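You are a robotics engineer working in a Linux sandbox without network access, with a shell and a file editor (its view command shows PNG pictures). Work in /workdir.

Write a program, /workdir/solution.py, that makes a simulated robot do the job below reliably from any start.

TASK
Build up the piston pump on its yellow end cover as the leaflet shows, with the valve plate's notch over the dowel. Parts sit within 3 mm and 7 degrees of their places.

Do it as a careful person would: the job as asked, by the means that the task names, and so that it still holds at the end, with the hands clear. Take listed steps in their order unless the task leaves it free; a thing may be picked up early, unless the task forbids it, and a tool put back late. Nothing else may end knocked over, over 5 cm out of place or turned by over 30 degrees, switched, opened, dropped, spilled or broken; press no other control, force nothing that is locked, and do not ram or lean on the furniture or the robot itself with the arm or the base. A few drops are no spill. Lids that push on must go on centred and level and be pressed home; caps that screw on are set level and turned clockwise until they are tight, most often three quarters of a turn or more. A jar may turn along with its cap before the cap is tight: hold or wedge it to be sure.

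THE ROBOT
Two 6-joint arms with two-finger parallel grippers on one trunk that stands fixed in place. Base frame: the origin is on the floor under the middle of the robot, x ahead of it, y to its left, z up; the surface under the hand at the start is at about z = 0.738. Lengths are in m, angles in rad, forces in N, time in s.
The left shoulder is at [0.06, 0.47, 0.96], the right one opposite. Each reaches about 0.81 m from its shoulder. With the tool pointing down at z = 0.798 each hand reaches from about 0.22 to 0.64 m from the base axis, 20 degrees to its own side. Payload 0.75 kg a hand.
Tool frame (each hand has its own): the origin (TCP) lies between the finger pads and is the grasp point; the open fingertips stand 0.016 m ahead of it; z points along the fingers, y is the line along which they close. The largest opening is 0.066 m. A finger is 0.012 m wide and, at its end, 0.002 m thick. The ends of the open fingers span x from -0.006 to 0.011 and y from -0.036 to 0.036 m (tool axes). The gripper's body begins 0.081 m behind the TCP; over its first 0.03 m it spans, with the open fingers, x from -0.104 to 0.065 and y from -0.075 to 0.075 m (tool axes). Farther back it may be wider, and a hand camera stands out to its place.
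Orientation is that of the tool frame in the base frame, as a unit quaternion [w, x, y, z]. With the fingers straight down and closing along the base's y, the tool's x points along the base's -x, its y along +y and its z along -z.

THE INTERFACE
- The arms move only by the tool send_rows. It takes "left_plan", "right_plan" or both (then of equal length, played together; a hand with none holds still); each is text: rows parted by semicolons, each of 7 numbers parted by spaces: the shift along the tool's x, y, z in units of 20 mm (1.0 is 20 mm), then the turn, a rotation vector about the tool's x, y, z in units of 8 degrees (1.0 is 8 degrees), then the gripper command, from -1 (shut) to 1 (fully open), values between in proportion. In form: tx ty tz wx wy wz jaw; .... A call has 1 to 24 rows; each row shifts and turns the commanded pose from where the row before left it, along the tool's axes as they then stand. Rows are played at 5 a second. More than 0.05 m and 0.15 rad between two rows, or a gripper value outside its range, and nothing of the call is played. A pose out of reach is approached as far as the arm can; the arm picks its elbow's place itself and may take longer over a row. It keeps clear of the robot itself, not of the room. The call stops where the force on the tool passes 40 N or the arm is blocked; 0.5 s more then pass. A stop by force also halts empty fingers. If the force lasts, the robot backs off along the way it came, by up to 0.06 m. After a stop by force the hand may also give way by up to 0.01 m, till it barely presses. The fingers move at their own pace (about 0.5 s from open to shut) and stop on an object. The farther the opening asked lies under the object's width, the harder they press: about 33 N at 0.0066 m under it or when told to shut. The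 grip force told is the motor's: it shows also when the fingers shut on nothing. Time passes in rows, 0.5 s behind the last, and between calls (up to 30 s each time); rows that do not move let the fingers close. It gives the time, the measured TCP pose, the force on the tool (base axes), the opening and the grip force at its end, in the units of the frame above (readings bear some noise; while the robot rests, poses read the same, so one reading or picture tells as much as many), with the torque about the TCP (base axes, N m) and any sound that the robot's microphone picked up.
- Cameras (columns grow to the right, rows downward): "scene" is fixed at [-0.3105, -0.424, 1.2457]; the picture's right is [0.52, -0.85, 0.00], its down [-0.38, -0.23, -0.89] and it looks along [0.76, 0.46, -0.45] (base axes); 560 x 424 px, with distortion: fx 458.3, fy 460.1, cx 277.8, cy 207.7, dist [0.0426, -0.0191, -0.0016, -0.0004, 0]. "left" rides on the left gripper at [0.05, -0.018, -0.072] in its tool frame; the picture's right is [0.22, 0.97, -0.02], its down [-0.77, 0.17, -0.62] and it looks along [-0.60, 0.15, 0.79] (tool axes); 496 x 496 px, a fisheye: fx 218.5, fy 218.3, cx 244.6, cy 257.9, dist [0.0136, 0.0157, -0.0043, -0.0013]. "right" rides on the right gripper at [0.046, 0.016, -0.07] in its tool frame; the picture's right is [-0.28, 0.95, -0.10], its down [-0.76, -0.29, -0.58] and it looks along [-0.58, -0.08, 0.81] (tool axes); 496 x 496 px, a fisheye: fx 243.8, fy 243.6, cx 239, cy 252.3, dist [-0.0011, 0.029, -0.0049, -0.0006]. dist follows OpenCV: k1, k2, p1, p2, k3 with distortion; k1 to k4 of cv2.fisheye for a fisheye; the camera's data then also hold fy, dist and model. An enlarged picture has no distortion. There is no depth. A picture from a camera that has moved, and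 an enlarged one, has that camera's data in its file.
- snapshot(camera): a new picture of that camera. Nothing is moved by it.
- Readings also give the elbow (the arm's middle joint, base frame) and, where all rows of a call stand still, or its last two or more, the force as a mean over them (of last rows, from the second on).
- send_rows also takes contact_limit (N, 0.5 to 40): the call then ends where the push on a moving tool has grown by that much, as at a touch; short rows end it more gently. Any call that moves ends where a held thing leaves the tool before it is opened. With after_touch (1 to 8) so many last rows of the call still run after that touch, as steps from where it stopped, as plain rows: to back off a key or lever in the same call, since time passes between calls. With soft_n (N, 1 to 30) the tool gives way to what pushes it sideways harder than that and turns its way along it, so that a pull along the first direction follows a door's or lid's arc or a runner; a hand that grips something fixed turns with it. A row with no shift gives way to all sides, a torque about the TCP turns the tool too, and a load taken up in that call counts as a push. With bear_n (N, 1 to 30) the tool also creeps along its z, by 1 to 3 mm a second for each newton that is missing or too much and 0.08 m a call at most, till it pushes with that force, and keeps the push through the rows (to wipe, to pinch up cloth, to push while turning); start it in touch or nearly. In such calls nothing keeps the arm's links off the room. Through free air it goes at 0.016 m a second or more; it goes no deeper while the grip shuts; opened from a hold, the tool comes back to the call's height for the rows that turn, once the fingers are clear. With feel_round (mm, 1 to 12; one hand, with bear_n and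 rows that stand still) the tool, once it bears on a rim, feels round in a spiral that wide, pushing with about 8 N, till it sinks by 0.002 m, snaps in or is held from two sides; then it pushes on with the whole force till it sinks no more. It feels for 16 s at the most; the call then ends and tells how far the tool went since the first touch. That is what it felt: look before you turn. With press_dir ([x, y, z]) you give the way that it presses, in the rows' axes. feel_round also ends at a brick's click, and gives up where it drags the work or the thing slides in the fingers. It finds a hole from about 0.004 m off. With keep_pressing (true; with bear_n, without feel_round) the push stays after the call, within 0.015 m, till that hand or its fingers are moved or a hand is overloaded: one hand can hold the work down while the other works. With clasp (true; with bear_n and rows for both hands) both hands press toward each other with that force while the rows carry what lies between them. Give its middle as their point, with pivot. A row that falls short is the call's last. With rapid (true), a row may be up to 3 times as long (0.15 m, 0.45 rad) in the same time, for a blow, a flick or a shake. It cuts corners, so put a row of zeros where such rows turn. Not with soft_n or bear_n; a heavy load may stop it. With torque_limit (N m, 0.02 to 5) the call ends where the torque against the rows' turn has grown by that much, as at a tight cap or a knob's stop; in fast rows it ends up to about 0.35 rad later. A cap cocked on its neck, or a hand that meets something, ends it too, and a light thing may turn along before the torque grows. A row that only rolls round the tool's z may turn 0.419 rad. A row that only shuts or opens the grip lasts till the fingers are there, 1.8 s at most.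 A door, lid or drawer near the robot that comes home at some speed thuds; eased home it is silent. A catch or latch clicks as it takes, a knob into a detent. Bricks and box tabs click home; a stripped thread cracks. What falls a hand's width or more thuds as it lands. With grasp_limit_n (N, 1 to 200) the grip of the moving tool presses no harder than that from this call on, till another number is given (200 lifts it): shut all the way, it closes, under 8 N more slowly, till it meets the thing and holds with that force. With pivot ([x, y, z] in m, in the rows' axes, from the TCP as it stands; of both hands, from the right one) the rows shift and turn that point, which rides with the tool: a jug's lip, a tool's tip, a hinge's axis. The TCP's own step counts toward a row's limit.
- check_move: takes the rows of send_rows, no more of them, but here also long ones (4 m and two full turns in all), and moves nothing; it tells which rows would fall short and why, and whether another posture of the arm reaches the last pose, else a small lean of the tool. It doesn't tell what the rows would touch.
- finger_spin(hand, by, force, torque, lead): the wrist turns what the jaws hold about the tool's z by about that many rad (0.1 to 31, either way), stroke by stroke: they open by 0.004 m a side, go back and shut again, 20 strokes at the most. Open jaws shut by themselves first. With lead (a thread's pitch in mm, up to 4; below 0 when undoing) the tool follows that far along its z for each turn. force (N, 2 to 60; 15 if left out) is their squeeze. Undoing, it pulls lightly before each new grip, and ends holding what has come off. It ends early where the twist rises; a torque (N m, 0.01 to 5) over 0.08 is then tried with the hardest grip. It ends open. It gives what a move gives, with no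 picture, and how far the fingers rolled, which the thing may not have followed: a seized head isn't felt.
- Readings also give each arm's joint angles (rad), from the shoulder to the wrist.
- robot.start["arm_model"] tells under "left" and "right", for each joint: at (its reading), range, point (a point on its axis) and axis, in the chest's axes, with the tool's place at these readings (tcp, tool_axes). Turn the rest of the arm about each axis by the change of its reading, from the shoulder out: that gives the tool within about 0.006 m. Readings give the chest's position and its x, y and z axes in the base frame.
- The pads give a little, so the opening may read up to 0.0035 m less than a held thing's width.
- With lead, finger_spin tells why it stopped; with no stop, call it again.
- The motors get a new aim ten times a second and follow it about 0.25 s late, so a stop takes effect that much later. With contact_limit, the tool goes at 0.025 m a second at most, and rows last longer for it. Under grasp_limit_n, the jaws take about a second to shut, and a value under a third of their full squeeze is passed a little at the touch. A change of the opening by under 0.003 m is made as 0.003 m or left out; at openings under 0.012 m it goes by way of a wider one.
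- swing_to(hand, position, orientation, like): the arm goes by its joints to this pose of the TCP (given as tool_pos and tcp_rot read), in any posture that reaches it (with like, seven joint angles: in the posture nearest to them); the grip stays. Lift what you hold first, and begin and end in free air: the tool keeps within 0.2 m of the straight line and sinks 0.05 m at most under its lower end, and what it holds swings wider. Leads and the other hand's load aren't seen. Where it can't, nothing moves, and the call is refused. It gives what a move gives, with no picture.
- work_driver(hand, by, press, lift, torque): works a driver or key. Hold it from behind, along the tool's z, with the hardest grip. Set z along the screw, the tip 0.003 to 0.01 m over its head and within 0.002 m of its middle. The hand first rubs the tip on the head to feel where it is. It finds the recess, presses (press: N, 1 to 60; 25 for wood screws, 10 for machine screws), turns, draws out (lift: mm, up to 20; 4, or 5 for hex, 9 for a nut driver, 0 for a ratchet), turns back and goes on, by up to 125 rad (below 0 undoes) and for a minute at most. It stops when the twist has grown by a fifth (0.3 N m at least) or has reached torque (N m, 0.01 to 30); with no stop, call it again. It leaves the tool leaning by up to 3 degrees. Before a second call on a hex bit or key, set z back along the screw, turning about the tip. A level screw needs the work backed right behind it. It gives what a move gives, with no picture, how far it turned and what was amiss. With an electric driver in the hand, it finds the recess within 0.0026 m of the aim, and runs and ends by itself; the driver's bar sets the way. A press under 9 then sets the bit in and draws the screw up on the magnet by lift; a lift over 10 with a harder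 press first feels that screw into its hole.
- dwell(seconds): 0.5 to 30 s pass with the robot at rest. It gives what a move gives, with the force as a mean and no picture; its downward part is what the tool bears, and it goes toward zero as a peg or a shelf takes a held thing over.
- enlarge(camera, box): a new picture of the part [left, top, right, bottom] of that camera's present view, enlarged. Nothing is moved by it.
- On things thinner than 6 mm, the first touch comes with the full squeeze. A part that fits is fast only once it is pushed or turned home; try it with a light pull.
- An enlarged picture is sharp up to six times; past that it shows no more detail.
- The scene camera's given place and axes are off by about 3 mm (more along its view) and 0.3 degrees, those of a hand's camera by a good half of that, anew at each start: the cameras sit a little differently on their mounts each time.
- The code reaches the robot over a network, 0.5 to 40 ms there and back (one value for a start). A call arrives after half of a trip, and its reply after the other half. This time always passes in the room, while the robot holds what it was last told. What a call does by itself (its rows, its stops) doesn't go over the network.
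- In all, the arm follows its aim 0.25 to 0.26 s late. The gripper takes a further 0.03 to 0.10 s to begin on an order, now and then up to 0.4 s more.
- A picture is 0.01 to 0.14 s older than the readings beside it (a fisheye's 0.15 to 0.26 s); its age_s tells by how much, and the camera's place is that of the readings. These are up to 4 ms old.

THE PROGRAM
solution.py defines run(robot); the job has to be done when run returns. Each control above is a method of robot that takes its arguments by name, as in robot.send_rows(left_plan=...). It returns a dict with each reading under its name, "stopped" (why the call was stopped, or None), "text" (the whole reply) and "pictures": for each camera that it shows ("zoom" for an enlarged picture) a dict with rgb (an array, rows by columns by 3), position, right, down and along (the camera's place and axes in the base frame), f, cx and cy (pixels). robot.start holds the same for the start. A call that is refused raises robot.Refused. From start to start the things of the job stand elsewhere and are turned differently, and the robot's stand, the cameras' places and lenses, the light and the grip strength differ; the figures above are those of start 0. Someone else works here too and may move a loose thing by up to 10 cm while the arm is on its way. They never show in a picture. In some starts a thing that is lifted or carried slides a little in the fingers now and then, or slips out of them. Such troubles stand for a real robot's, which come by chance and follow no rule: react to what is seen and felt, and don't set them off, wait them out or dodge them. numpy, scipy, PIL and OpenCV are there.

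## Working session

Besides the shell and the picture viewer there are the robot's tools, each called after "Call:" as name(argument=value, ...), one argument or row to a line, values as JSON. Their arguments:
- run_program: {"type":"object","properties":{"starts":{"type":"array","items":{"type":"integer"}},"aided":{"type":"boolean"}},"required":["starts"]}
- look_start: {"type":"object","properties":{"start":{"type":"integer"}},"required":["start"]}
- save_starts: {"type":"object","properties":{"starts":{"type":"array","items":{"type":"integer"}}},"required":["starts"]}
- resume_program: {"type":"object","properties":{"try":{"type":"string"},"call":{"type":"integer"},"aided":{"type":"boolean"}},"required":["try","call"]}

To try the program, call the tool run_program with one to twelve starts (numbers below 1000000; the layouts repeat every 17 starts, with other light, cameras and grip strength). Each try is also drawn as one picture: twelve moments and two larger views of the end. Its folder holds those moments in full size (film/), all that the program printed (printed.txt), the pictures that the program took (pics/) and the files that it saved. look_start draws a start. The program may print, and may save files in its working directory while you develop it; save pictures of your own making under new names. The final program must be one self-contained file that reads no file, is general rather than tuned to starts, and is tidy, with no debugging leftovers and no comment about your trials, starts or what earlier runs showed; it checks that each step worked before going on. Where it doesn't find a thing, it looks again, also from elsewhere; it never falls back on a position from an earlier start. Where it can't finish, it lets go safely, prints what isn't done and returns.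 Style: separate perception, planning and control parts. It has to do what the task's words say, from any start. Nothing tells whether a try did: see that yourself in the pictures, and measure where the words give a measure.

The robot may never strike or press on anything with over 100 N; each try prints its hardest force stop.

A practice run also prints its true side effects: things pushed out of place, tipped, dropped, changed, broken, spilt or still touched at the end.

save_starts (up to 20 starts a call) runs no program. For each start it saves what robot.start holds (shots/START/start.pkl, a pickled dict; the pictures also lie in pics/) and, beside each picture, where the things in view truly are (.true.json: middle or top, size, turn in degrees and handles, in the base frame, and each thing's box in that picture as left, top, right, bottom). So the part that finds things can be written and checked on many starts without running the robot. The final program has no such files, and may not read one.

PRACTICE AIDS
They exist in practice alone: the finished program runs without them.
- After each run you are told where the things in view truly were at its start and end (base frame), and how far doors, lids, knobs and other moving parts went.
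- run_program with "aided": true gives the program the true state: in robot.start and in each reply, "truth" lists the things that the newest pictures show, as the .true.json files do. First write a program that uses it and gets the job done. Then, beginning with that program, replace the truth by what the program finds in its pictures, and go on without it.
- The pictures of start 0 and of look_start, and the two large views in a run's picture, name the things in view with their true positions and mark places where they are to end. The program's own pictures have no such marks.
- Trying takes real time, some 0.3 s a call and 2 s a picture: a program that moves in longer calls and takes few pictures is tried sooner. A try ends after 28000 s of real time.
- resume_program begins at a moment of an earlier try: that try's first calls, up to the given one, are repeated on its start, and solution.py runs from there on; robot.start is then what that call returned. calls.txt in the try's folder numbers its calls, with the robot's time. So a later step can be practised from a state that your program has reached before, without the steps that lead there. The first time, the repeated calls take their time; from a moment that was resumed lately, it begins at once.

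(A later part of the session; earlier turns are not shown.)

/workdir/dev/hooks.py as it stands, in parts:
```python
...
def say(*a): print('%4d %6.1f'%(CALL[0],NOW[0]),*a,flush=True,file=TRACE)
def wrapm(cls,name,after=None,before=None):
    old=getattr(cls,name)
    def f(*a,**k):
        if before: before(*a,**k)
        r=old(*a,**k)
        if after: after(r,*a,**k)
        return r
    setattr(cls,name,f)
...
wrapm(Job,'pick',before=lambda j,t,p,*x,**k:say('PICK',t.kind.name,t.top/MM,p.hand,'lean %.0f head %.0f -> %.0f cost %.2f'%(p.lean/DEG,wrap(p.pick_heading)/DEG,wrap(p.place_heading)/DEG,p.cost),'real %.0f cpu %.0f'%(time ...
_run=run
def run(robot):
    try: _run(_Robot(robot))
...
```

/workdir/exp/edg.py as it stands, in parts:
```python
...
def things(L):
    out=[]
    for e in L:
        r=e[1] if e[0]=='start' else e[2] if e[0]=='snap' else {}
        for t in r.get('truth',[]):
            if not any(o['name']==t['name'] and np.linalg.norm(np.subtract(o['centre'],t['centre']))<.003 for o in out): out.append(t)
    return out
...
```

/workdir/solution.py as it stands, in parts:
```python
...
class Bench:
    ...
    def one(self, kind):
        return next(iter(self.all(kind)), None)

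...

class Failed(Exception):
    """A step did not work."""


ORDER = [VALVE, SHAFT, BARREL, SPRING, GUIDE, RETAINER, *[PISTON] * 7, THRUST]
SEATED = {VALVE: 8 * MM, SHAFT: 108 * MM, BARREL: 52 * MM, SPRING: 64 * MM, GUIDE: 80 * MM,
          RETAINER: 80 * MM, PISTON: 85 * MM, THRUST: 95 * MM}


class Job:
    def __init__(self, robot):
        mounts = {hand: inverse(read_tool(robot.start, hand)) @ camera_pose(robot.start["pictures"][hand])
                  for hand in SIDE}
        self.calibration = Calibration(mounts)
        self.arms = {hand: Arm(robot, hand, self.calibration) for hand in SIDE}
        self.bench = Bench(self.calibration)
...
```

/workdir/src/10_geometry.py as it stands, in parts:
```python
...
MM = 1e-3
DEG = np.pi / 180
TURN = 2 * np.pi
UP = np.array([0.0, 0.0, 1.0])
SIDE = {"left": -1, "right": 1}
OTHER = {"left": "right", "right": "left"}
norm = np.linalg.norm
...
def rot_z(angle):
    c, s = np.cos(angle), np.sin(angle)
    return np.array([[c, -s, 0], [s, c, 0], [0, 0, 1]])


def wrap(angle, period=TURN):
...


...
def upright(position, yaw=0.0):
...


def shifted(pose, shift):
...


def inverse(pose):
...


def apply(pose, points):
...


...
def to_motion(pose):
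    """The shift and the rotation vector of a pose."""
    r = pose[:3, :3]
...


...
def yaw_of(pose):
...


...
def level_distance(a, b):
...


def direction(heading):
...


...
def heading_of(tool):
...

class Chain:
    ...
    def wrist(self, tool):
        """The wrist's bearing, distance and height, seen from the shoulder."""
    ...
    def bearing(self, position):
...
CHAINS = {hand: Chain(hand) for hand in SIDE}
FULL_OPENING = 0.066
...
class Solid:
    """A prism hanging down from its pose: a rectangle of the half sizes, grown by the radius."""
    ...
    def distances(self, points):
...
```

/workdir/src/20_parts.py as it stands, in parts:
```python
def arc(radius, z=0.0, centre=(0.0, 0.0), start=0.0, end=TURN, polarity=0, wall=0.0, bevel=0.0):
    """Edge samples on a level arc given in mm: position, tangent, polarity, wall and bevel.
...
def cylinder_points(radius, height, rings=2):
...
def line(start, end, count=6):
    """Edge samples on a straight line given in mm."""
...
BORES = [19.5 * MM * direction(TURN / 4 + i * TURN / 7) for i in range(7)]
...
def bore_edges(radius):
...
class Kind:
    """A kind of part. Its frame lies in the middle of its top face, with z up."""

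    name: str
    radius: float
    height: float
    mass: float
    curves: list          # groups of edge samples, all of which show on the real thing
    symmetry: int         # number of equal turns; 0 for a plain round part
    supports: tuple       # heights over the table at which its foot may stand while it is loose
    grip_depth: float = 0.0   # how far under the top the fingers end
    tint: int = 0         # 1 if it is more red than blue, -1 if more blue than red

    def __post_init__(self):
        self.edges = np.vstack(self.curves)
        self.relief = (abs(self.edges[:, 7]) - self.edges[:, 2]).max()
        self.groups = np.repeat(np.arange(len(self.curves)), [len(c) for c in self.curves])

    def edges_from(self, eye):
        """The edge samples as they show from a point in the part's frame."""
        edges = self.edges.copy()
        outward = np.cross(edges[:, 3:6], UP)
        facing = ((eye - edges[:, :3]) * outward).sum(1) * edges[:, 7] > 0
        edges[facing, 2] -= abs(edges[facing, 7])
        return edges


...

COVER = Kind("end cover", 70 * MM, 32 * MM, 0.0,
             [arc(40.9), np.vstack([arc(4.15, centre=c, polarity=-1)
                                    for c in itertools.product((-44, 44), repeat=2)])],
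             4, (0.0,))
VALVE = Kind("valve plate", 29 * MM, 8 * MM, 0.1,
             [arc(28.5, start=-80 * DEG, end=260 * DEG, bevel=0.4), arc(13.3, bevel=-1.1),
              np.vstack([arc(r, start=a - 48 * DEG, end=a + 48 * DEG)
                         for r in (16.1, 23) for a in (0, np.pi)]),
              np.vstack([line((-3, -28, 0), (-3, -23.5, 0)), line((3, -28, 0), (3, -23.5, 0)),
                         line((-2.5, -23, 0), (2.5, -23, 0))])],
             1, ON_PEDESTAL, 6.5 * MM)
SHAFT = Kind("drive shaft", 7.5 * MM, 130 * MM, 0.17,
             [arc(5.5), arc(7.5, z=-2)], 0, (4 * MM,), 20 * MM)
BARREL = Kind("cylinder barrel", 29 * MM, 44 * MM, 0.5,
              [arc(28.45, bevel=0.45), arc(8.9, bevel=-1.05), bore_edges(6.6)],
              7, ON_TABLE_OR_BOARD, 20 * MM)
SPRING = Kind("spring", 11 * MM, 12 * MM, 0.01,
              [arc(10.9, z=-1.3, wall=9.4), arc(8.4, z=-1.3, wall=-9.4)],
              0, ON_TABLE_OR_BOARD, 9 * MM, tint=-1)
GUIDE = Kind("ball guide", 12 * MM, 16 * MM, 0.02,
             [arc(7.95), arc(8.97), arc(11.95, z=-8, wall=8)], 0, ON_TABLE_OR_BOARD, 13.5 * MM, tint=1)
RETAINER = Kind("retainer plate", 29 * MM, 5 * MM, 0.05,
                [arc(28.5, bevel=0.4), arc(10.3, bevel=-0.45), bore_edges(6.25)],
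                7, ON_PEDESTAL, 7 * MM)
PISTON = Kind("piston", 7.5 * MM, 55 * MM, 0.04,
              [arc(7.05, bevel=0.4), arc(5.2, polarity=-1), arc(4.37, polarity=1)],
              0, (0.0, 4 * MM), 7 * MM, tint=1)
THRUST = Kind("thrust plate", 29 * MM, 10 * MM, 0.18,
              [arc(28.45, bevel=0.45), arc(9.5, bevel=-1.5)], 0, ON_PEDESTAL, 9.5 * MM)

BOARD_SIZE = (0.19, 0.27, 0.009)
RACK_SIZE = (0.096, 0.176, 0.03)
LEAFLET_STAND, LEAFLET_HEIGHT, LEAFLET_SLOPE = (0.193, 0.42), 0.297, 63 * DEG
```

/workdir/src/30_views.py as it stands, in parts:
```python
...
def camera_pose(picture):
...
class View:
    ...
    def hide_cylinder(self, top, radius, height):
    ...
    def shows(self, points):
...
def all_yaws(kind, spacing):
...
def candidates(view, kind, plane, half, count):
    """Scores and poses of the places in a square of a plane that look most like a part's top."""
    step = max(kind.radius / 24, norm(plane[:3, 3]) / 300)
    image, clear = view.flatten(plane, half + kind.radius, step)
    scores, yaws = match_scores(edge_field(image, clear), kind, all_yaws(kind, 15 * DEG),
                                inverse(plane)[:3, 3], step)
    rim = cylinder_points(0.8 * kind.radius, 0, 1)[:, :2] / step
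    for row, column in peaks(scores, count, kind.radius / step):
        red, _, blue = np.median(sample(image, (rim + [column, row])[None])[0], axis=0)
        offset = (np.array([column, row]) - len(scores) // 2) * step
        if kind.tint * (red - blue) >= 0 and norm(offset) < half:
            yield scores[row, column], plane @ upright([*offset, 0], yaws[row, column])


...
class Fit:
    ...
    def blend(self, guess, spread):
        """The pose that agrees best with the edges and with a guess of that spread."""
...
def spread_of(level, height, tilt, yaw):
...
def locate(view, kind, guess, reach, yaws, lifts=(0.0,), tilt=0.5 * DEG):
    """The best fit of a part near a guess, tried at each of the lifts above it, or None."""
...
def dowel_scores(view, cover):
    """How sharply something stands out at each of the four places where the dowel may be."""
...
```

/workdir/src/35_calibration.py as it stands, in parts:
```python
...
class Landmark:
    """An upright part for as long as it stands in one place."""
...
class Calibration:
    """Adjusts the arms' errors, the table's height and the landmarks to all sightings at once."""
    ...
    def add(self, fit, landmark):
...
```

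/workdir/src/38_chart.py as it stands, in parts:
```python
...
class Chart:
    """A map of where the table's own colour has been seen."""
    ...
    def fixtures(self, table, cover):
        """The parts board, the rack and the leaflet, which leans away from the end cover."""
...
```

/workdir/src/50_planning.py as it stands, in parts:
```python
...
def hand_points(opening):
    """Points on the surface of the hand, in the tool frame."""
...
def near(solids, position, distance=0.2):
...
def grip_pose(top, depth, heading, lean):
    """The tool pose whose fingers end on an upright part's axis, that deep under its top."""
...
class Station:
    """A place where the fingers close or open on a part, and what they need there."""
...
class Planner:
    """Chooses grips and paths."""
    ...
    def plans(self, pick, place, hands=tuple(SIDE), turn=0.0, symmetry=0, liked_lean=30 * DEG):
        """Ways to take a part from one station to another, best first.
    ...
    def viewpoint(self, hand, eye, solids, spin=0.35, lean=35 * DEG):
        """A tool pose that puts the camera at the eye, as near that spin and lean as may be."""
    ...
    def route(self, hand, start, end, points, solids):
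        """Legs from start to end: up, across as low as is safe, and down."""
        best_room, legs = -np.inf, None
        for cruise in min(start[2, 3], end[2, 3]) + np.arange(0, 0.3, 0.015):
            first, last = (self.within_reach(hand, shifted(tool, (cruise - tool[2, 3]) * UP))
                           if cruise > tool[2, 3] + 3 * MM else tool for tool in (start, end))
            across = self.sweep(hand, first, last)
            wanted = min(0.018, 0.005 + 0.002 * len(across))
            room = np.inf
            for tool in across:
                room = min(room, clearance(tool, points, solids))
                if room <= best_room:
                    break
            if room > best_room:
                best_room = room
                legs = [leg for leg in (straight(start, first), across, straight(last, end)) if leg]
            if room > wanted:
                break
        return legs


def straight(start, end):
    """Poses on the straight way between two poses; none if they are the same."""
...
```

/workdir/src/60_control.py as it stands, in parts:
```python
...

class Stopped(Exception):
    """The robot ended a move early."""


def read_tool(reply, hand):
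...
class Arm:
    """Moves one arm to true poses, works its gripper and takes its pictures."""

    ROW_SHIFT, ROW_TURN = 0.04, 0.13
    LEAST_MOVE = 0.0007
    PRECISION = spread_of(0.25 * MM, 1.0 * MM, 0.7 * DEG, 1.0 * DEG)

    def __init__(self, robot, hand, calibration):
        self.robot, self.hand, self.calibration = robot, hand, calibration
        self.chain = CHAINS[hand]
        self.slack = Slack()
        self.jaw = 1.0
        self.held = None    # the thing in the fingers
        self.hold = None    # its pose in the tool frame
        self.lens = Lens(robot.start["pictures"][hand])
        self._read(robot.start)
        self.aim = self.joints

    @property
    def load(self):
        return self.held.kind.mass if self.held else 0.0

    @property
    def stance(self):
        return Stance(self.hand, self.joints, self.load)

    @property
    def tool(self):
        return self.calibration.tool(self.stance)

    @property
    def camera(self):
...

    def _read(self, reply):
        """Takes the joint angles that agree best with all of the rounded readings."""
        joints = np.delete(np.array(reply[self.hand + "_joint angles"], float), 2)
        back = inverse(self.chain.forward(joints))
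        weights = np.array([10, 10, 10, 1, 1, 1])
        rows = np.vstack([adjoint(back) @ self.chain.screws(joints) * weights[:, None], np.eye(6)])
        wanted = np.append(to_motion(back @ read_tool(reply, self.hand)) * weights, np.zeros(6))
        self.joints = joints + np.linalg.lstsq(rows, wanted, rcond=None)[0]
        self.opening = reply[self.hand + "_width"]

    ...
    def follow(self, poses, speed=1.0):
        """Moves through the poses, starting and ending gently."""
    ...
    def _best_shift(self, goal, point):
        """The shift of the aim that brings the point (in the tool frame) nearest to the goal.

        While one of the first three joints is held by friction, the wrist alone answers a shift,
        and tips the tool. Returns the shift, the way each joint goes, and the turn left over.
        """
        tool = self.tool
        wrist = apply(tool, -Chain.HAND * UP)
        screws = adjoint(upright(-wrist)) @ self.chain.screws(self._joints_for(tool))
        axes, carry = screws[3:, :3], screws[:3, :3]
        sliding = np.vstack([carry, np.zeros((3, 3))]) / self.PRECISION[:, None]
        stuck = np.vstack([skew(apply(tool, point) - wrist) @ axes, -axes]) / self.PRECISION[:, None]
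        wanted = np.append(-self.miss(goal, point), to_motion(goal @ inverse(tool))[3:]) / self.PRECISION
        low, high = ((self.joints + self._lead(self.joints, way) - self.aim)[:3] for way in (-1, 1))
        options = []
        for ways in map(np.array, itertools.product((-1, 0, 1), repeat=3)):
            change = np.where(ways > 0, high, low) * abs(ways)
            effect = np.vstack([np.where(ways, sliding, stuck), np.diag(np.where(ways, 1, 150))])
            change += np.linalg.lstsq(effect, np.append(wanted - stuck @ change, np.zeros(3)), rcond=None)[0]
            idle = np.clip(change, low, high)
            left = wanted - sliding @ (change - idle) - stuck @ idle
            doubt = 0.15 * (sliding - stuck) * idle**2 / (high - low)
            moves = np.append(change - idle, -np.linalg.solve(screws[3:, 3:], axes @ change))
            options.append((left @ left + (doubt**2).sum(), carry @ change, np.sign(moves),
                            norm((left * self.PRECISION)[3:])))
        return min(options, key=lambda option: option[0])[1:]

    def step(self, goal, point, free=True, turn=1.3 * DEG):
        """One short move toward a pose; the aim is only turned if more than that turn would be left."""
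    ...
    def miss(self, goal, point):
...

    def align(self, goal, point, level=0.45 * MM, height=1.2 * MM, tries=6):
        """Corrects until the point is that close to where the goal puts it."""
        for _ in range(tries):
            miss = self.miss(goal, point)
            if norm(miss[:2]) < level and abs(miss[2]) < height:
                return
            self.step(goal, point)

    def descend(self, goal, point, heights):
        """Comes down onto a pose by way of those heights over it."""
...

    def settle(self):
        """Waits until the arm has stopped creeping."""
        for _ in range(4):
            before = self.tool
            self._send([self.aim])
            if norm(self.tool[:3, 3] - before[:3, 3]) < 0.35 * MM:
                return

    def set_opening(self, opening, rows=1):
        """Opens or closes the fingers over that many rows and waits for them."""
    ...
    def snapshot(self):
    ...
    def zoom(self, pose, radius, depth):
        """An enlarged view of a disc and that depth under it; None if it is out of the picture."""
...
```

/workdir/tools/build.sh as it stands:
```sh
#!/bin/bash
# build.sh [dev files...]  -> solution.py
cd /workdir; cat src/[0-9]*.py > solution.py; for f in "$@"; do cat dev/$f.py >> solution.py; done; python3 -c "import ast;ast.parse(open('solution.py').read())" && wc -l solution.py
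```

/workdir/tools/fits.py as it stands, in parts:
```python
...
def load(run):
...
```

```bash
cd /workdir && cat > tools/steps.py <<'E'
from fits import *
R={}
for run in sys.argv[1].split(','):
  for run in glob.glob('/workdir/runs/'+run):
    d=load(run.split('/')[-1]);S=[e for e in d['log'] if e['t']=='send']
    for a,b in zip(S,S[1:]):
        if 'miss' in a and 'miss' in b and b['b'][2]<1.3*DEG:
            dz=(b['tool'][2,3]-b['miss'][2]-a['tool'][2,3])/MM
            if -7<dz<-1:
                da=(b['aim']-a['aim'])*1e3;dq=(b['joints']-a['joints'])*1e3;s=da-dq
                br=CHAINS[b['hand']].wrist(b['tool'])[0];m=b['miss']@rot_z(br)/MM;m0=a['miss']@rot_z(br)/MM
                R.setdefault(('tan','q1 moves' if b['ways'][0] else 'q1 idle','big' if abs(da[0])>4 else 'small'),[]).append((m0[1],m[1]))
                R.setdefault(('rad','q2 moves' if b['ways'][1] else 'q2 idle','cross' if abs(s[1])>5 else '','q3 moves' if b['ways'][2] else 'q3 idle','cross' if abs(s[2])>5 else ''),[]).append((m0[0],m[0]))
                R.setdefault(('all',),[]).append((norm(m0[:2]),norm(m[:2])))
for k in sorted(R): A=np.array(R[k]);print(k,len(A),'before %.2f after %.2f max %.1f slope %.2f'%(*np.sqrt((A**2).mean(0)),abs(A[:,1]).max(),A[:,0]@A[:,1]/(A[:,0]@A[:,0])))
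E
python3 tools/steps.py '011_*,012_*'
```

```text
('all',) 284 before 0.91 after 0.83 max 2.8 slope 0.67
('rad', 'q2 idle', '', 'q3 idle', '') 4 before 0.94 after 0.65 max 1.0 slope 0.65
('rad', 'q2 idle', '', 'q3 moves', '') 46 before 0.71 after 0.66 max 2.0 slope 0.36
('rad', 'q2 idle', '', 'q3 moves', 'cross') 12 before 0.74 after 0.96 max 1.8 slope 0.21
('rad', 'q2 idle', 'cross', 'q3 idle', 'cross') 1 before 0.05 after 0.16 max 0.2 slope 3.43
('rad', 'q2 idle', 'cross', 'q3 moves', '') 12 before 1.05 after 0.70 max 2.3 slope 0.29
('rad', 'q2 idle', 'cross', 'q3 moves', 'cross') 19 before 1.03 after 0.81 max 1.7 slope 0.21
('rad', 'q2 moves', '', 'q3 idle', '') 63 before 0.55 after 0.54 max 1.5 slope 0.27
('rad', 'q2 moves', '', 'q3 idle', 'cross') 21 before 0.77 after 0.55 max 1.3 slope 0.29
('rad', 'q2 moves', '', 'q3 moves', '') 87 before 0.72 after 0.57 max 1.7 slope 0.24
('rad', 'q2 moves', '', 'q3 moves', 'cross') 11 before 0.61 after 1.27 max 2.2 slope 0.22
('rad', 'q2 moves', 'cross', 'q3 idle', 'cross') 4 before 0.61 after 0.21 max 0.3 slope -0.29
('rad', 'q2 moves', 'cross', 'q3 moves', '') 2 before 0.14 after 0.76 max 0.8 slope 2.64
('rad', 'q2 moves', 'cross', 'q3 moves', 'cross') 2 before 0.62 after 0.55 max 0.7 slope 0.40
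('tan', 'q1 idle', 'big') 1 before 0.59 after 0.03 max 0.0 slope 0.04
('tan', 'q1 idle', 'small') 159 before 0.29 after 0.37 max 1.1 slope 0.89
('tan', 'q1 moves', 'big') 40 before 1.06 after 0.94 max 2.7 slope 0.27
('tan', 'q1 moves', 'small') 84 before 0.58 after 0.39 max 1.2 slope 0.17
```

```bash
cd /workdir && cat > /tmp/e.py <<'E'
from tools.sub import sub
s=open('src/20_parts.py').read()
a=s.index('    name: str');b=s.index('    def __post_init__')
s=s[:a]+'''    name: str
    radius: float
    height: float
    curves: list              # groups of edge samples, all of which show on the real thing
    supports: tuple           # heights over the table at which its foot stands before it is used
    hole: float = 0.0
    mass: float = 0.0
    symmetry: int = 0         # number of equal turns; 0 for a plain round part
    tint: int = 0             # 1 if it is more red than blue, -1 if more blue than red
    grip_depth: float = 0.0   # how far under the top the fingers end
    seated: float = 0.0       # height of its top over the cover's face in the finished pump

'''+s[b:]
a=s.index('COVER = Kind');b=s.index('BOARD_SIZE')
s=s[:a]+'''COVER = Kind("end cover", 70 * MM, 32 * MM,
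             [arc(40.9), np.vstack([arc(4.15, centre=c, polarity=-1)
                                    for c in itertools.product((-44, 44), repeat=2)])],
             (0.0,), hole=30 * MM, symmetry=4, tint=1)
VALVE = Kind("valve plate", 29 * MM, 8 * MM,
             [arc(28.5, start=-80 * DEG, end=260 * DEG, bevel=0.4), arc(13.3, bevel=-1.1),
              np.vstack([arc(r, start=a - 48 * DEG, end=a + 48 * DEG)
                         for r in (16.1, 23) for a in (0, np.pi)]),
              np.vstack([line((-3, -28, 0), (-3, -23.5, 0)), line((3, -28, 0), (3, -23.5, 0)),
                         line((-2.5, -23, 0), (2.5, -23, 0))])],
             ON_PEDESTAL, hole=12 * MM, mass=0.1, symmetry=1, grip_depth=6.5 * MM, seated=8 * MM)
SHAFT = Kind("drive shaft", 7.5 * MM, 130 * MM, [arc(5.5), arc(7.5, z=-2)],
             (4 * MM,), mass=0.17, grip_depth=20 * MM, seated=108 * MM)
BARREL = Kind("cylinder barrel", 29 * MM, 44 * MM,
              [arc(28.45, bevel=0.45), arc(8.9, bevel=-1.05), bore_edges(6.6)],
              ON_TABLE_OR_BOARD, hole=8 * MM, mass=0.5, symmetry=7, grip_depth=20 * MM, seated=52 * MM)
SPRING = Kind("spring", 11 * MM, 12 * MM, [arc(10.9, z=-1.3, wall=9.4), arc(8.4, z=-1.3, wall=-9.4)],
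              ON_TABLE_OR_BOARD, hole=8 * MM, mass=0.01, tint=-1, grip_depth=9 * MM, seated=64 * MM)
GUIDE = Kind("ball guide", 12 * MM, 16 * MM, [arc(7.95), arc(8.97), arc(11.95, z=-8, wall=8)],
             ON_TABLE_OR_BOARD, hole=8 * MM, mass=0.02, tint=1, grip_depth=13.5 * MM, seated=80 * MM)
RETAINER = Kind("retainer plate", 29 * MM, 5 * MM,
                [arc(28.5, bevel=0.4), arc(10.3, bevel=-0.45), bore_edges(6.25)],
                ON_PEDESTAL, hole=10 * MM, mass=0.05, symmetry=7, grip_depth=7 * MM, seated=79.2 * MM)
PISTON = Kind("piston", 7.5 * MM, 55 * MM,
              [arc(7.05, bevel=0.4), arc(5.2, polarity=-1), arc(4.37, polarity=1)],
              (0.0, 4 * MM), mass=0.04, tint=1, grip_depth=7 * MM, seated=84.2 * MM)
THRUST = Kind("thrust plate", 29 * MM, 10 * MM, [arc(28.45, bevel=0.45), arc(9.5, bevel=-1.5)],
              ON_PEDESTAL, hole=8 * MM, mass=0.18, grip_depth=9.5 * MM, seated=94.2 * MM)

ORDER = [VALVE, SHAFT, BARREL, SPRING, GUIDE, RETAINER, *[PISTON] * 7, THRUST]
MOST_DISTINCT_FIRST = [VALVE, RETAINER, BARREL, THRUST, PISTON, SPRING, GUIDE, SHAFT]

'''+s[b:]
open('src/20_parts.py','w').write(s)
sub('30_views.py','''all_yaws(kind, 15 * DEG),
                                inverse(plane)[:3, 3], step)
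    rim = cylinder_points(0.8 * kind.radius, 0, 1)[:, :2] / step
''','''all_yaws(kind, (20 if kind is VALVE else 7) * DEG),
                                inverse(plane)[:3, 3], step)
    face = cylinder_points((kind.radius + kind.hole) / 2, 0, 1)[:, :2] / step
    darkest = 0 if kind.hole else 0.6 * np.median(view.rgb[view.clear > 0])
''')
sub('30_views.py','(rim + [column, row])','(face + [column, row])')
sub('30_views.py','if kind.tint * (red - blue) >= 0 and norm(offset) < half:','if kind.tint * (red - blue) >= 0 and max(red, blue) >= darkest and norm(offset) < half:')
sub('60_control.py','np.diag(np.where(ways, 1, 150))','np.diag(np.where(ways, 1, self.IDLE_COST))')
sub('60_control.py','    LEAST_MOVE = 0.0007\n','    LEAST_MOVE = 0.0007\n    IDLE_COST = np.array([150, 400, 200])\n')
sub('60_control.py','doubt = 0.15 *','doubt = 0.2 *')
s=open('src/60_control.py').read()
a=s.index('    def align(');b=s.index('    def settle(')
s=s[:a]+'''    def descend(self, goal, point, heights, free=True):
        """Comes down onto a pose by way of those heights (mm) over it."""
        for height in np.array(heights) * MM:
            if self.miss(goal, point)[2] > height + 0.7 * MM:
                self.step(shifted(goal, height * UP), point, free)

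    def approach(self, goal, point, tolerance):
        """Comes down onto a pose, and again from a little higher while the point ends too far aside."""
        for rise in np.array([0, 12, 12, 12]) * MM:
            if rise:
                self.step(shifted(goal, rise * UP), point)
            self.descend(goal, point, [36, 24, 14, 8, 4.5, 2, 0])
            if norm(self.miss(goal, point)[:2]) < tolerance:
                return

    def lift(self, height, point, gentle=0.0):
        """Goes straight up, in short corrected steps over the first, gentle part of the way."""
        start = self.tool
        for rise in np.linspace(0, gentle, int(gentle / 0.011) + 2)[1:] if gentle else []:
            self.step(shifted(start, rise * UP), point, free=False)
        if height > gentle + 2 * MM:
            self.follow(straight(self.tool, shifted(start, height * UP)), 0.4)

'''+s[b:]
s=s.replace('''    def _read(self, reply):''','''    @property
    def grips(self):
        """Whether the fingers stand as far apart as the held part is wide."""
        return -5.5 * MM < self.opening - 2 * self.held.kind.radius < 1.5 * MM

    def _read(self, reply):''')
open('src/60_control.py','w').write(s)
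sub('50_planning.py','''        best_room, legs = -np.inf, None
''','''        best_room, legs = -np.inf, None
        if level_distance(start, end) > 0.06:
            solids = [*solids, Solid(upright((self.calibration.table + 0.05) * UP), 0.2, 2.0)]
''')
E
python3 /tmp/e.py
cat > src/40_bench.py <<'E'


# ------------------------------------------------------------------------------------------------
# Perception: what stands on the bench
# ------------------------------------------------------------------------------------------------

GOOD_FIT = 0.5
LIKELY_MATCH = 0.42


@dataclass(eq=False)
class Thing:
    kind: Kind
    pose: np.ndarray
    mark: Landmark = None
    fitted: bool = False

    @property
    def top(self):
        return self.pose[:3, 3]

    @property
    def solid(self):
        if self.kind is COVER:
            return Solid(self.pose, COVER.height, half=(0.064, 0.056))
        return Solid(self.pose, self.kind.height, self.kind.radius)


class Bench:
    """The robot's knowledge of the parts, kept up to date by looking at them."""

    def __init__(self, calibration):
        self.calibration = calibration
        self.chart = Chart()
        self.things = []
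        self.fixtures = []

    def all(self, kind, fitted=None):
        return [t for t in self.things if t.kind is kind and fitted in (None, t.fitted)]

    def solids(self, without=None):
        table = Solid(upright(self.calibration.table * UP), 0.2, 2.0)
        return [table, *self.fixtures, *(t.solid for t in self.things if t is not without)]

    def view(self, arm, kind, pose, reach):
        """An enlarged view of a part near a pose, with the held part and taller neighbours masked."""
        view = arm.zoom(pose, kind.radius + reach, kind.relief)
        if view:
            to_camera = inverse(self.calibration.camera(view.stance))
            for thing in self.things:
                top = arm.tool @ arm.hold if thing is arm.held else thing.pose
                if top[2, 3] > pose[2, 3] + 3 * MM and thing.kind is not COVER and level_distance(top, pose) < 0.15:
                    view.hide_cylinder(to_camera @ top, thing.kind.radius, thing.kind.height)
        return view

    def measure(self, arm, kind, pose, reach, yaws=None, lifts=(0.0,), tilt=0.5 * DEG):
        """A good fit of a part near that pose, or None."""
        view = self.view(arm, kind, pose, reach)
        if view is None:
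            return None
        guess = inverse(self.calibration.camera(view.stance)) @ pose
        fit = locate(view, kind, guess, reach, all_yaws(kind, 4 * DEG) if yaws is None else yaws, lifts, tilt)
        return fit if fit and fit.quality > GOOD_FIT else None

    def pose_of(self, fit, guess=None, spread=None):
        """A fit's pose in the base frame, blended with a guess if one is given."""
        camera = self.calibration.camera(fit.stance)
        return camera @ (fit.pose if guess is None else fit.blend(inverse(camera) @ guess, spread))

    def level_of(self, kind, pose, supports):
        """The height over the table of a part's top, if it stands on the likeliest of the supports."""
        foot = pose[2, 3] - kind.height - self.calibration.table
        return min(supports, key=lambda support: abs(support - foot)) + kind.height

    def record(self, thing, fit, level=None, stays=1.2 * MM):
        """Takes in a fit of an upright thing; farther off than `stays`, it has been moved."""
        level = level or thing.mark.level
        seen = self.pose_of(fit)
        spread = spread_of(0.05, 0.3 * MM, 0.15 * DEG, 0.2)
        guess = upright([*seen[:2, 3], self.calibration.table + level], yaw_of(seen))
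        seen = self.pose_of(fit, guess, spread) if stays < 0.01 else seen
        if (thing.mark is None or level_distance(seen, thing.mark.pose) > stays
                or abs(wrap(yaw_of(seen) - thing.mark.state[3])) * thing.kind.radius > stays):
            thing.mark = Landmark(np.append(seen[:3, 3], yaw_of(seen)), level)
        self.calibration.add(fit, thing.mark)
        thing.pose = self.pose_of(fit, thing.mark.pose, spread)

    def observe(self, arm, thing, reach=8 * MM):
        """Looks at an upright thing again; tells whether it is there."""
        fit = self.measure(arm, thing.kind, thing.pose, reach)
        if fit:
            self.record(thing, fit, stays=(1.2 if thing.fitted else 4) * MM)
        return fit is not None

    def observe_held(self, arm):
        """Measures how the held part sits in the fingers; tells whether it was seen."""
        kind, mount = arm.held.kind, self.calibration.mount(arm.hand)
        view = arm.zoom(arm.tool @ arm.hold, kind.radius + 7 * MM, kind.relief)
        yaws = np.arange(-20, 21, 4) * DEG if kind.symmetry else [0.0]
        fit = locate(view, kind, inverse(mount) @ arm.hold, 7 * MM, yaws, (0, -4 * MM), 2 * DEG)
        if fit is None or fit.quality < GOOD_FIT:
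            return False
        arm.hold = mount @ fit.pose
        return True

    def scan(self, arm, kinds, supports=None):
        """Adds the upright parts of those kinds that stand under the hand's camera and are not yet known."""
        view = arm.snapshot()
        camera, table = self.calibration.camera(view.stance), self.calibration.table
        self.chart.add(view, camera, table)
        for kind in kinds:
            for thing in self.things:
                view.hide_cylinder(inverse(camera) @ thing.pose, thing.kind.radius + MM, thing.kind.height)
            feet = np.array(supports or kind.supports)
            plane = inverse(camera) @ upright([*camera[:2, 3], table + feet.mean() + kind.height])
            misses = 0
            for score, pose in candidates(view, kind, plane, 0.7 * (camera[2, 3] - table), 16):
                place = camera @ pose
                if score < LIKELY_MATCH or misses == 2:
                    break
                if (view.shows(apply(pose, cylinder_points(kind.radius, 0, 1))).mean() < 0.8
                        or any(solid.distances(place[None, :3, 3])[0] < 0 for solid in self.solids())):
                    continue
                fit = self.measure(arm, kind, place, 7 * MM, lifts=feet - feet.mean())
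                level = fit and self.level_of(kind, self.pose_of(fit), feet)
                if fit and abs(self.pose_of(fit)[2, 3] - table - level) < 0.05 * norm(pose[:3, 3]):
                    self.things.append(Thing(kind, place))
                    self.record(self.things[-1], fit, level)
                else:
                    misses += 1
E
cat > src/55_pump.py <<'E'


class Pump:
    """Where the parts belong, given those that are fitted so far."""

    def __init__(self, bench):
        self.bench = bench

    def part(self, kind):
        return self.bench.all(kind, fitted=True)[0]

    def next_kind(self):
        count = sum(thing.fitted for thing in self.bench.things if thing.kind is not COVER)
        return ORDER[count] if count < len(ORDER) else None

    def guides(self, kind):
        """The fitted parts that a part has to be lined up with."""
        kinds = {VALVE: [], SHAFT: [], RETAINER: [SHAFT, BARREL], PISTON: [RETAINER]}.get(kind, [SHAFT])
        return [self.part(other) for other in (COVER, *kinds)]

    def seat(self, kind):
        """The pose in which the next part of that kind belongs."""
        cover = self.part(COVER)
        position = cover.top if kind in (VALVE, SHAFT) else self.part(SHAFT).top
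        if kind is PISTON:
            # Going round in a star keeps the retainer in balance on its ball guide.
            position = apply(self.part(RETAINER).pose, BORES[3 * len(self.bench.all(PISTON, True)) % 7])
        yaw = yaw_of(self.part(BARREL).pose if kind is RETAINER else cover.pose)
        return upright([*position[:2], cover.top[2] + kind.seated], yaw)

    @staticmethod
    def keying(kind):
        """In how many turned positions a part fits; 0 if in any."""
        return 0 if kind is BARREL else kind.symmetry

    @staticmethod
    def entry(kind):
        """How far over its seat a part is when it first meets what guides it."""
        guide = {VALVE: 6 * MM, SHAFT: 3.5 * MM, PISTON: RETAINER.seated}.get(kind, SHAFT.seated)
        return guide + kind.height - kind.seated

    @staticmethod
    def hover(kind):
        """How far over its seat a part has to be to move freely over the pump."""
        tallest = VALVE.seated if kind in (VALVE, SHAFT) else SHAFT.seated
        return tallest + 0.014 + kind.height - kind.seated

    def release(self, kind):
        """How far over its seat a part is let go; a piston slides home by its own weight."""
        return self.entry(kind) - 5 * MM if kind is PISTON else 0.0

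    def station(self, kind):
        top = self.seat(kind)[:3, 3] + self.release(kind) * UP
        return Station(top, kind.grip_depth, min(2 * kind.radius + 8 * MM, FULL_OPENING),
                       self.hover(kind) - self.release(kind), near(self.bench.solids(), top))
E
cat > src/65_mover.py <<'E'


class Mover:
    """Takes one arm at a time to places over the bench, while the other waits at its own side."""

    def __init__(self, robot, bench, planner):
        self.bench, self.planner = bench, planner
        self.arms = {hand: Arm(robot, hand, bench.calibration) for hand in SIDE}
        self.parked = set()

    def _go(self, arm, goal, speed=1.0):
        points = hand_points(arm.opening)
        if arm.held:
            kind = arm.held.kind
            points = np.vstack([points, apply(arm.hold, cylinder_points(kind.radius, kind.height, 3))])
        for leg in self.planner.route(arm.hand, arm.tool, goal, points, self.bench.solids(arm.held)):
            arm.follow(leg, speed)

    def _viewpoint(self, arm, place, height, spin, lean):
        eye = np.array([*place[:2], self.bench.calibration.table + height])
        tool = self.planner.viewpoint(arm.hand, eye, self.bench.solids(), -spin * SIDE[arm.hand], lean)
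        if tool is None:
            raise Failed("there is no place to look from")
        return tool

    def park(self, arm):
        if arm.hand not in self.parked:
            self._go(arm, self._viewpoint(arm, [0.40, -0.42 * SIDE[arm.hand]], 0.33, 0.35, 30 * DEG))
            self.parked.add(arm.hand)

    def travel(self, arm, goal, speed=1.0):
        self.park(self.arms[OTHER[arm.hand]])
        self.parked.discard(arm.hand)
        self._go(arm, goal, speed)

    def look_from(self, arm, place, height, spin=0.35, lean=25 * DEG):
        """Brings the empty hand's camera over a place, that high over the table."""
        self.travel(arm, self._viewpoint(arm, place, height, spin, lean))
        arm.set_opening(FULL_OPENING)
        arm.settle()

    def nearest_arm(self, place):
        return self.arms["left" if place[1] > 0 else "right"]
E
cat > src/70_job.py <<'E'


# ------------------------------------------------------------------------------------------------
# The job
# ------------------------------------------------------------------------------------------------

class Scout:
    """Carries the hands' cameras over the bench to find things."""

    ROUNDS = [[(0.37, 0.12), (0.36, 0.35), (0.58, 0.37), (0.57, 0.14)],
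              [(0.28, 0.23), (0.47, 0.25), (0.47, 0.48), (0.68, 0.27), (0.6, 0.03), (0.3, 0.03), (0.28, 0.45)]]

    def __init__(self, bench, mover):
        self.bench, self.mover, self.calibration = bench, mover, bench.calibration

    def sight_cover(self, arm, guess, reach):
        """A view and a good fit of the cover, as seen by a hand that may be some degrees off."""
        view = self.bench.view(arm, COVER, guess, reach)
        fit = view and locate(view, COVER, inverse(self.calibration.camera(view.stance)) @ guess, reach,
                              all_yaws(COVER, 4 * DEG), (-0.014, 0.0, 0.014), 4 * DEG)
        return (view, fit) if fit and fit.quality > GOOD_FIT else (None, None)

    def find_cover(self):
        for place in ((0.43, 0.02), (0.43, -0.04), (0.38, 0.2), (0.38, -0.2), (0.52, 0.12), (0.52, -0.12)):
            arm = self.mover.nearest_arm(place)
            self.mover.look_from(arm, place, 0.33, lean=22 * DEG)
            plane = upright([*arm.camera[:2, 3], self.calibration.table + COVER.height])
            for _, pose in candidates(arm.snapshot(), COVER, inverse(arm.camera) @ plane, 0.25, 4):
                _, fit = self.sight_cover(arm, arm.camera @ pose, 0.015)
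                if fit:
                    cover = Thing(COVER, self.bench.pose_of(fit), fitted=True)
                    self.bench.record(cover, fit, COVER.height, stays=0.06)
                    return cover
        raise Failed("the end cover is nowhere to be seen")

    def calibrate(self, cover):
        """Looks at the cover from several sides with each hand, and finds its dowel."""
        dowel = []
        for arm in self.mover.arms.values():
            seen = 0
            for height, spin, lean in ((0.3, 0.3, 35), (0.25, 1.3, 15), (0.23, 2.6, 5),
                                       (0.23, 0.9, 40), (0.2, 0.3, 30)):
                self.mover.look_from(arm, cover.top, height if seen else 0.3, spin, lean * DEG)
                reach = 0.025 if seen else 0.06
                view, fit = self.sight_cover(arm, cover.pose, reach)
                if fit:
                    self.bench.record(cover, fit, stays=reach)
                    dowel.append(dowel_scores(view, fit.pose))
                    seen += 1
            if seen < 3:
                raise Failed("the end cover cannot be made out")
        cover.pose = cover.pose @ upright((0, 0, 0), np.nanmedian(dowel, axis=0).argmax() * TURN / 4)

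    def missing(self):
        return [kind for kind in MOST_DISTINCT_FIRST if len(self.bench.all(kind)) < ORDER.count(kind)]

    def survey(self):
        """Finds the cover, the fixtures and all parts."""
        cover = self.find_cover()
        self.bench.things.append(cover)
        self.calibrate(cover)
        for number, places in enumerate(self.ROUNDS):
            for hand, (x, y) in itertools.product(("right", "left"), places):
                if number == 0 or self.missing():
                    self.mover.look_from(self.mover.arms[hand], (x, -y * SIDE[hand]), 0.31, lean=20 * DEG)
                    self.bench.scan(self.mover.arms[hand], self.missing())
            self.bench.fixtures = self.bench.chart.fixtures(self.calibration.table, cover.solid)


class Job:
    """Fits the parts one after the other."""

    def __init__(self, robot):
        mounts = {hand: inverse(read_tool(robot.start, hand)) @ camera_pose(robot.start["pictures"][hand])
                  for hand in SIDE}
        self.calibration = Calibration(mounts)
        self.bench = Bench(self.calibration)
        self.pump = Pump(self.bench)
        self.planner = Planner(self.calibration)
        self.mover = Mover(robot, self.bench, self.planner)
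        self.scout = Scout(self.bench, self.mover)

    # Picking

    def pick_station(self, thing):
        kind = thing.kind
        rise = 0.034 if kind in (PISTON, SHAFT) else 0.02
        return Station(thing.top, kind.grip_depth, min(2 * kind.radius + 13 * MM, FULL_OPENING),
                       max(rise, kind.grip_depth + 0.012), near(self.bench.solids(thing), thing.top))

    def pick(self, thing, plan):
        arm, station = self.mover.arms[plan.hand], self.pick_station(thing)
        safe = max(station.rise, self.calibration.table + 0.072 + station.depth - station.top[2])
        for height in sorted({safe, station.depth + 0.012}, reverse=True):
            self.mover.travel(arm, grip_pose(thing.top + height * UP, station.depth, plan.pick_heading, plan.lean))
            arm.set_opening(station.opening)
            arm.settle()
            if not self.bench.observe(arm, thing, 10 * MM):
                raise Lost(thing, thing.top)
        goal = grip_pose(thing.top, station.depth, plan.pick_heading, plan.lean)
        point = apply(inverse(goal), thing.top)
        arm.approach(shifted(goal, (station.depth + 2 * MM) * UP), point, 1.3 * MM)
        arm.descend(goal, point, [14, 8, 4, 1.5, 0])
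        hold = inverse(arm.tool) @ thing.pose
        arm.set_opening(2 * thing.kind.radius - 3 * MM, rows=5)
        arm.set_opening(0.0)
        hold[1, 3] = 0
        arm.held, arm.hold = thing, hold
        self.check_grip(arm)
        arm.lift(station.rise, apply(hold, -thing.kind.height * UP), station.rise)
        self.check_grip(arm)

    @staticmethod
    def check_grip(arm):
        if not arm.grips:
            raise Failed(f"the {arm.held.kind.name} is not in the fingers")

    # Fitting

    @staticmethod
    def tool_for(arm, seat, heading, keying):
        """The tool pose that puts the held part on the seat, with a heading near the given one."""
        turn = wrap(heading - heading_of(seat @ inverse(arm.hold)))
        if keying:
            turn -= wrap(turn, TURN / keying)
        return seat @ upright((0, 0, 0), turn) @ inverse(arm.hold)

    def check_hold(self, arm):
        arm.settle()
        self.check_grip(arm)
        if not self.bench.observe_held(arm):
            raise Failed(f"the {arm.held.kind.name} cannot be made out in the fingers")

    def insert(self, arm, heading):
        """Lines the held part up and lowers it onto its guide; tells whether it went on."""
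        kind, pump = arm.held.kind, self.pump
        entry, hover = pump.entry(kind), pump.hover(kind)

        def seated():
            return self.tool_for(arm, pump.seat(kind), heading, pump.keying(kind))

        aside = (pump.part(COVER).top - pump.seat(kind)[:3, 3]) * [1, 1, 0] - (0.035 + kind.radius) * direction(heading)
        self.mover.travel(arm, shifted(seated(), (hover + 4 * MM) * UP + aside), 0.7)
        self.check_hold(arm)
        for guide in pump.guides(kind):
            self.bench.observe(arm, guide)
        arm.follow(straight(arm.tool, shifted(seated(), hover * UP)), 0.4)
        self.check_hold(arm)
        goal, foot = seated(), apply(arm.hold, -kind.height * UP)
        arm.approach(shifted(goal, (entry + 2 * MM) * UP), foot, 0.8 * MM)
        arm.descend(goal, foot, np.maximum(entry / MM - np.array([0.5, 3, 5.5]), 0), free=False)
        if arm.miss(goal, foot)[2] > entry - 3 * MM:
            arm.lift(hover - entry, foot, 0.01)
            return False
        arm.descend(shifted(goal, pump.release(kind) * UP), foot, [80, 65, 50, 38, 26, 16, 8, 3, 0.5], free=False)
        return True

    def let_go(self, arm, opening, rise):
        thing, arm.held = arm.held, None
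        thing.pose, thing.mark = arm.tool @ arm.hold, None
        arm.set_opening(opening, rows=3)
        arm.lift(rise, arm.hold[:3, 3])

    def verify(self, arm, thing, heading):
        """Looks whether a part that was let go on the pump sits in its place."""
        kind, cover = thing.kind, self.pump.part(COVER)
        seat = self.pump.seat(kind)
        thing.pose = upright(seat[:3, 3], yaw_of(thing.pose))
        spin = wrap(heading - arm.chain.bearing(cover.top)) * -SIDE[arm.hand]
        self.mover.look_from(arm, seat[:3, 3] - 0.05 * direction(heading), 0.26, spin, 30 * DEG)
        self.bench.observe(arm, cover)
        fit = self.bench.measure(arm, kind, thing.pose, 6 * MM, lifts=(0, 5 * MM))
        if fit is None:
            raise Failed(f"the {kind.name} is not on its seat")
        thing.fitted = True
        self.bench.record(thing, fit, COVER.height + kind.seated)

    def fit(self, kind):
        station, keying = self.pump.station(kind), self.pump.keying(kind)
        options = []
        for thing in self.bench.all(kind, False):
            turn = yaw_of(self.pump.seat(kind)) - yaw_of(thing.pose)
            plan = next(self.planner.plans(self.pick_station(thing), station, turn=turn, symmetry=keying), None)
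            if plan:
                options.append((plan, thing))
        if not options:
            raise Failed(f"no way to fit the {kind.name}")
        plan, thing = min(options, key=lambda option: option[0].cost)
        arm = self.mover.arms[plan.hand]
        self.pick(thing, plan)
        if not any(self.insert(arm, plan.place_heading) for _ in range(3)):
            raise Failed(f"the {kind.name} does not go in")
        self.let_go(arm, station.opening, station.depth + 0.012)
        self.verify(arm, thing, plan.place_heading)

    def search(self, kind, place):
        arm = self.mover.nearest_arm(place)
        for back in (0.03, 0.13, -0.08):
            self.mover.look_from(arm, place - back * direction(arm.chain.bearing(place)), 0.27, lean=20 * DEG)
            for supports in (None, (0.0, 0.009), (0.018, 0.031)):
                if len(self.bench.all(kind)) < ORDER.count(kind):
                    self.bench.scan(arm, [kind], supports)
            if len(self.bench.all(kind)) >= ORDER.count(kind):
                return

    def assemble(self):
        troubles = 0
        while (kind := self.pump.next_kind()):
            try:
                self.fit(kind)
            except Failed as trouble:
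                print(repr(trouble)[:150])
                troubles += 1
                for arm in self.mover.arms.values():
                    if arm.held:
                        arm.settle()
                        if not arm.grips:
                            trouble = Lost(arm.held, arm.tool[:3, 3])
                            arm.held = None
                if not isinstance(trouble, Lost) or troubles > 8:
                    raise
                self.bench.things.remove(trouble.thing)
                self.search(kind, trouble.place)
E
cat > src/90_run.py <<'E'


def run(robot):
    job = Job(robot)
    job.scout.survey()
    job.assemble()
    for arm in job.mover.arms.values():
        job.mover.park(arm)
E
python3 - <<'E'
from tools.sub import sub
sub('60_control.py','''class Stopped(Exception):
    """The robot ended a move early."""
''','''class Failed(Exception):
    """A step did not work."""


class Stopped(Failed):
    """The robot ended a move early."""


class Lost(Failed):
    """A part is not where it was last seen."""

    def __init__(self, thing, place):
        super().__init__(f"the {thing.kind.name} is no longer where it was")
        self.thing, self.place = thing, place
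''')
s=open('dev/hooks.py').read()
s=s.replace("_run=run\n",'''wrapm(Bench,'record',lambda r,b,t,f,*x,**k:say('  rec',t.kind.name,t.top/MM,'%.1f'%(yaw_of(t.pose)/DEG),'dz %.1f'%((b.pose_of(f)[2,3]-t.top[2])/MM)))
wrapm(Bench,'observe_held',lambda r,b,a:say('  HELD',a.held.kind.name,r,to_motion(a.hold@inverse(a._h))[3:]/DEG,(a.hold-a._h)[:3,3]/MM),lambda b,a:setattr(a,'_h',a.hold))
wrapm(Job,'insert',lambda r,j,a,*x:say('INSERT',a.held.kind.name,r))
wrapm(Failed,'__init__',lambda r,e,*x:say('TROUBLE',*x))
class _P(pickle.Pickler):
    def persistent_id(s,o):
        if isinstance(o,_Robot): return 'ROBOT'
        if isinstance(o,Kind) or (isinstance(o,type) and globals().get(o.__name__) is o): return [k for k,v in globals().items() if v is o][0]
class _U(pickle.Unpickler):
    def persistent_load(s,n): return globals()[n]
def _ck(j,k): say('CHECKPOINT',k.name);_P(open('ck_%d.pkl'%CALL[0],'wb'),1).dump(j)
wrapm(Job,'fit',before=_ck)
_run=run
''')
open('dev/hooks.py','w').write(s)
E
tools/build.sh hooks
```

```text
1803 solution.py
```

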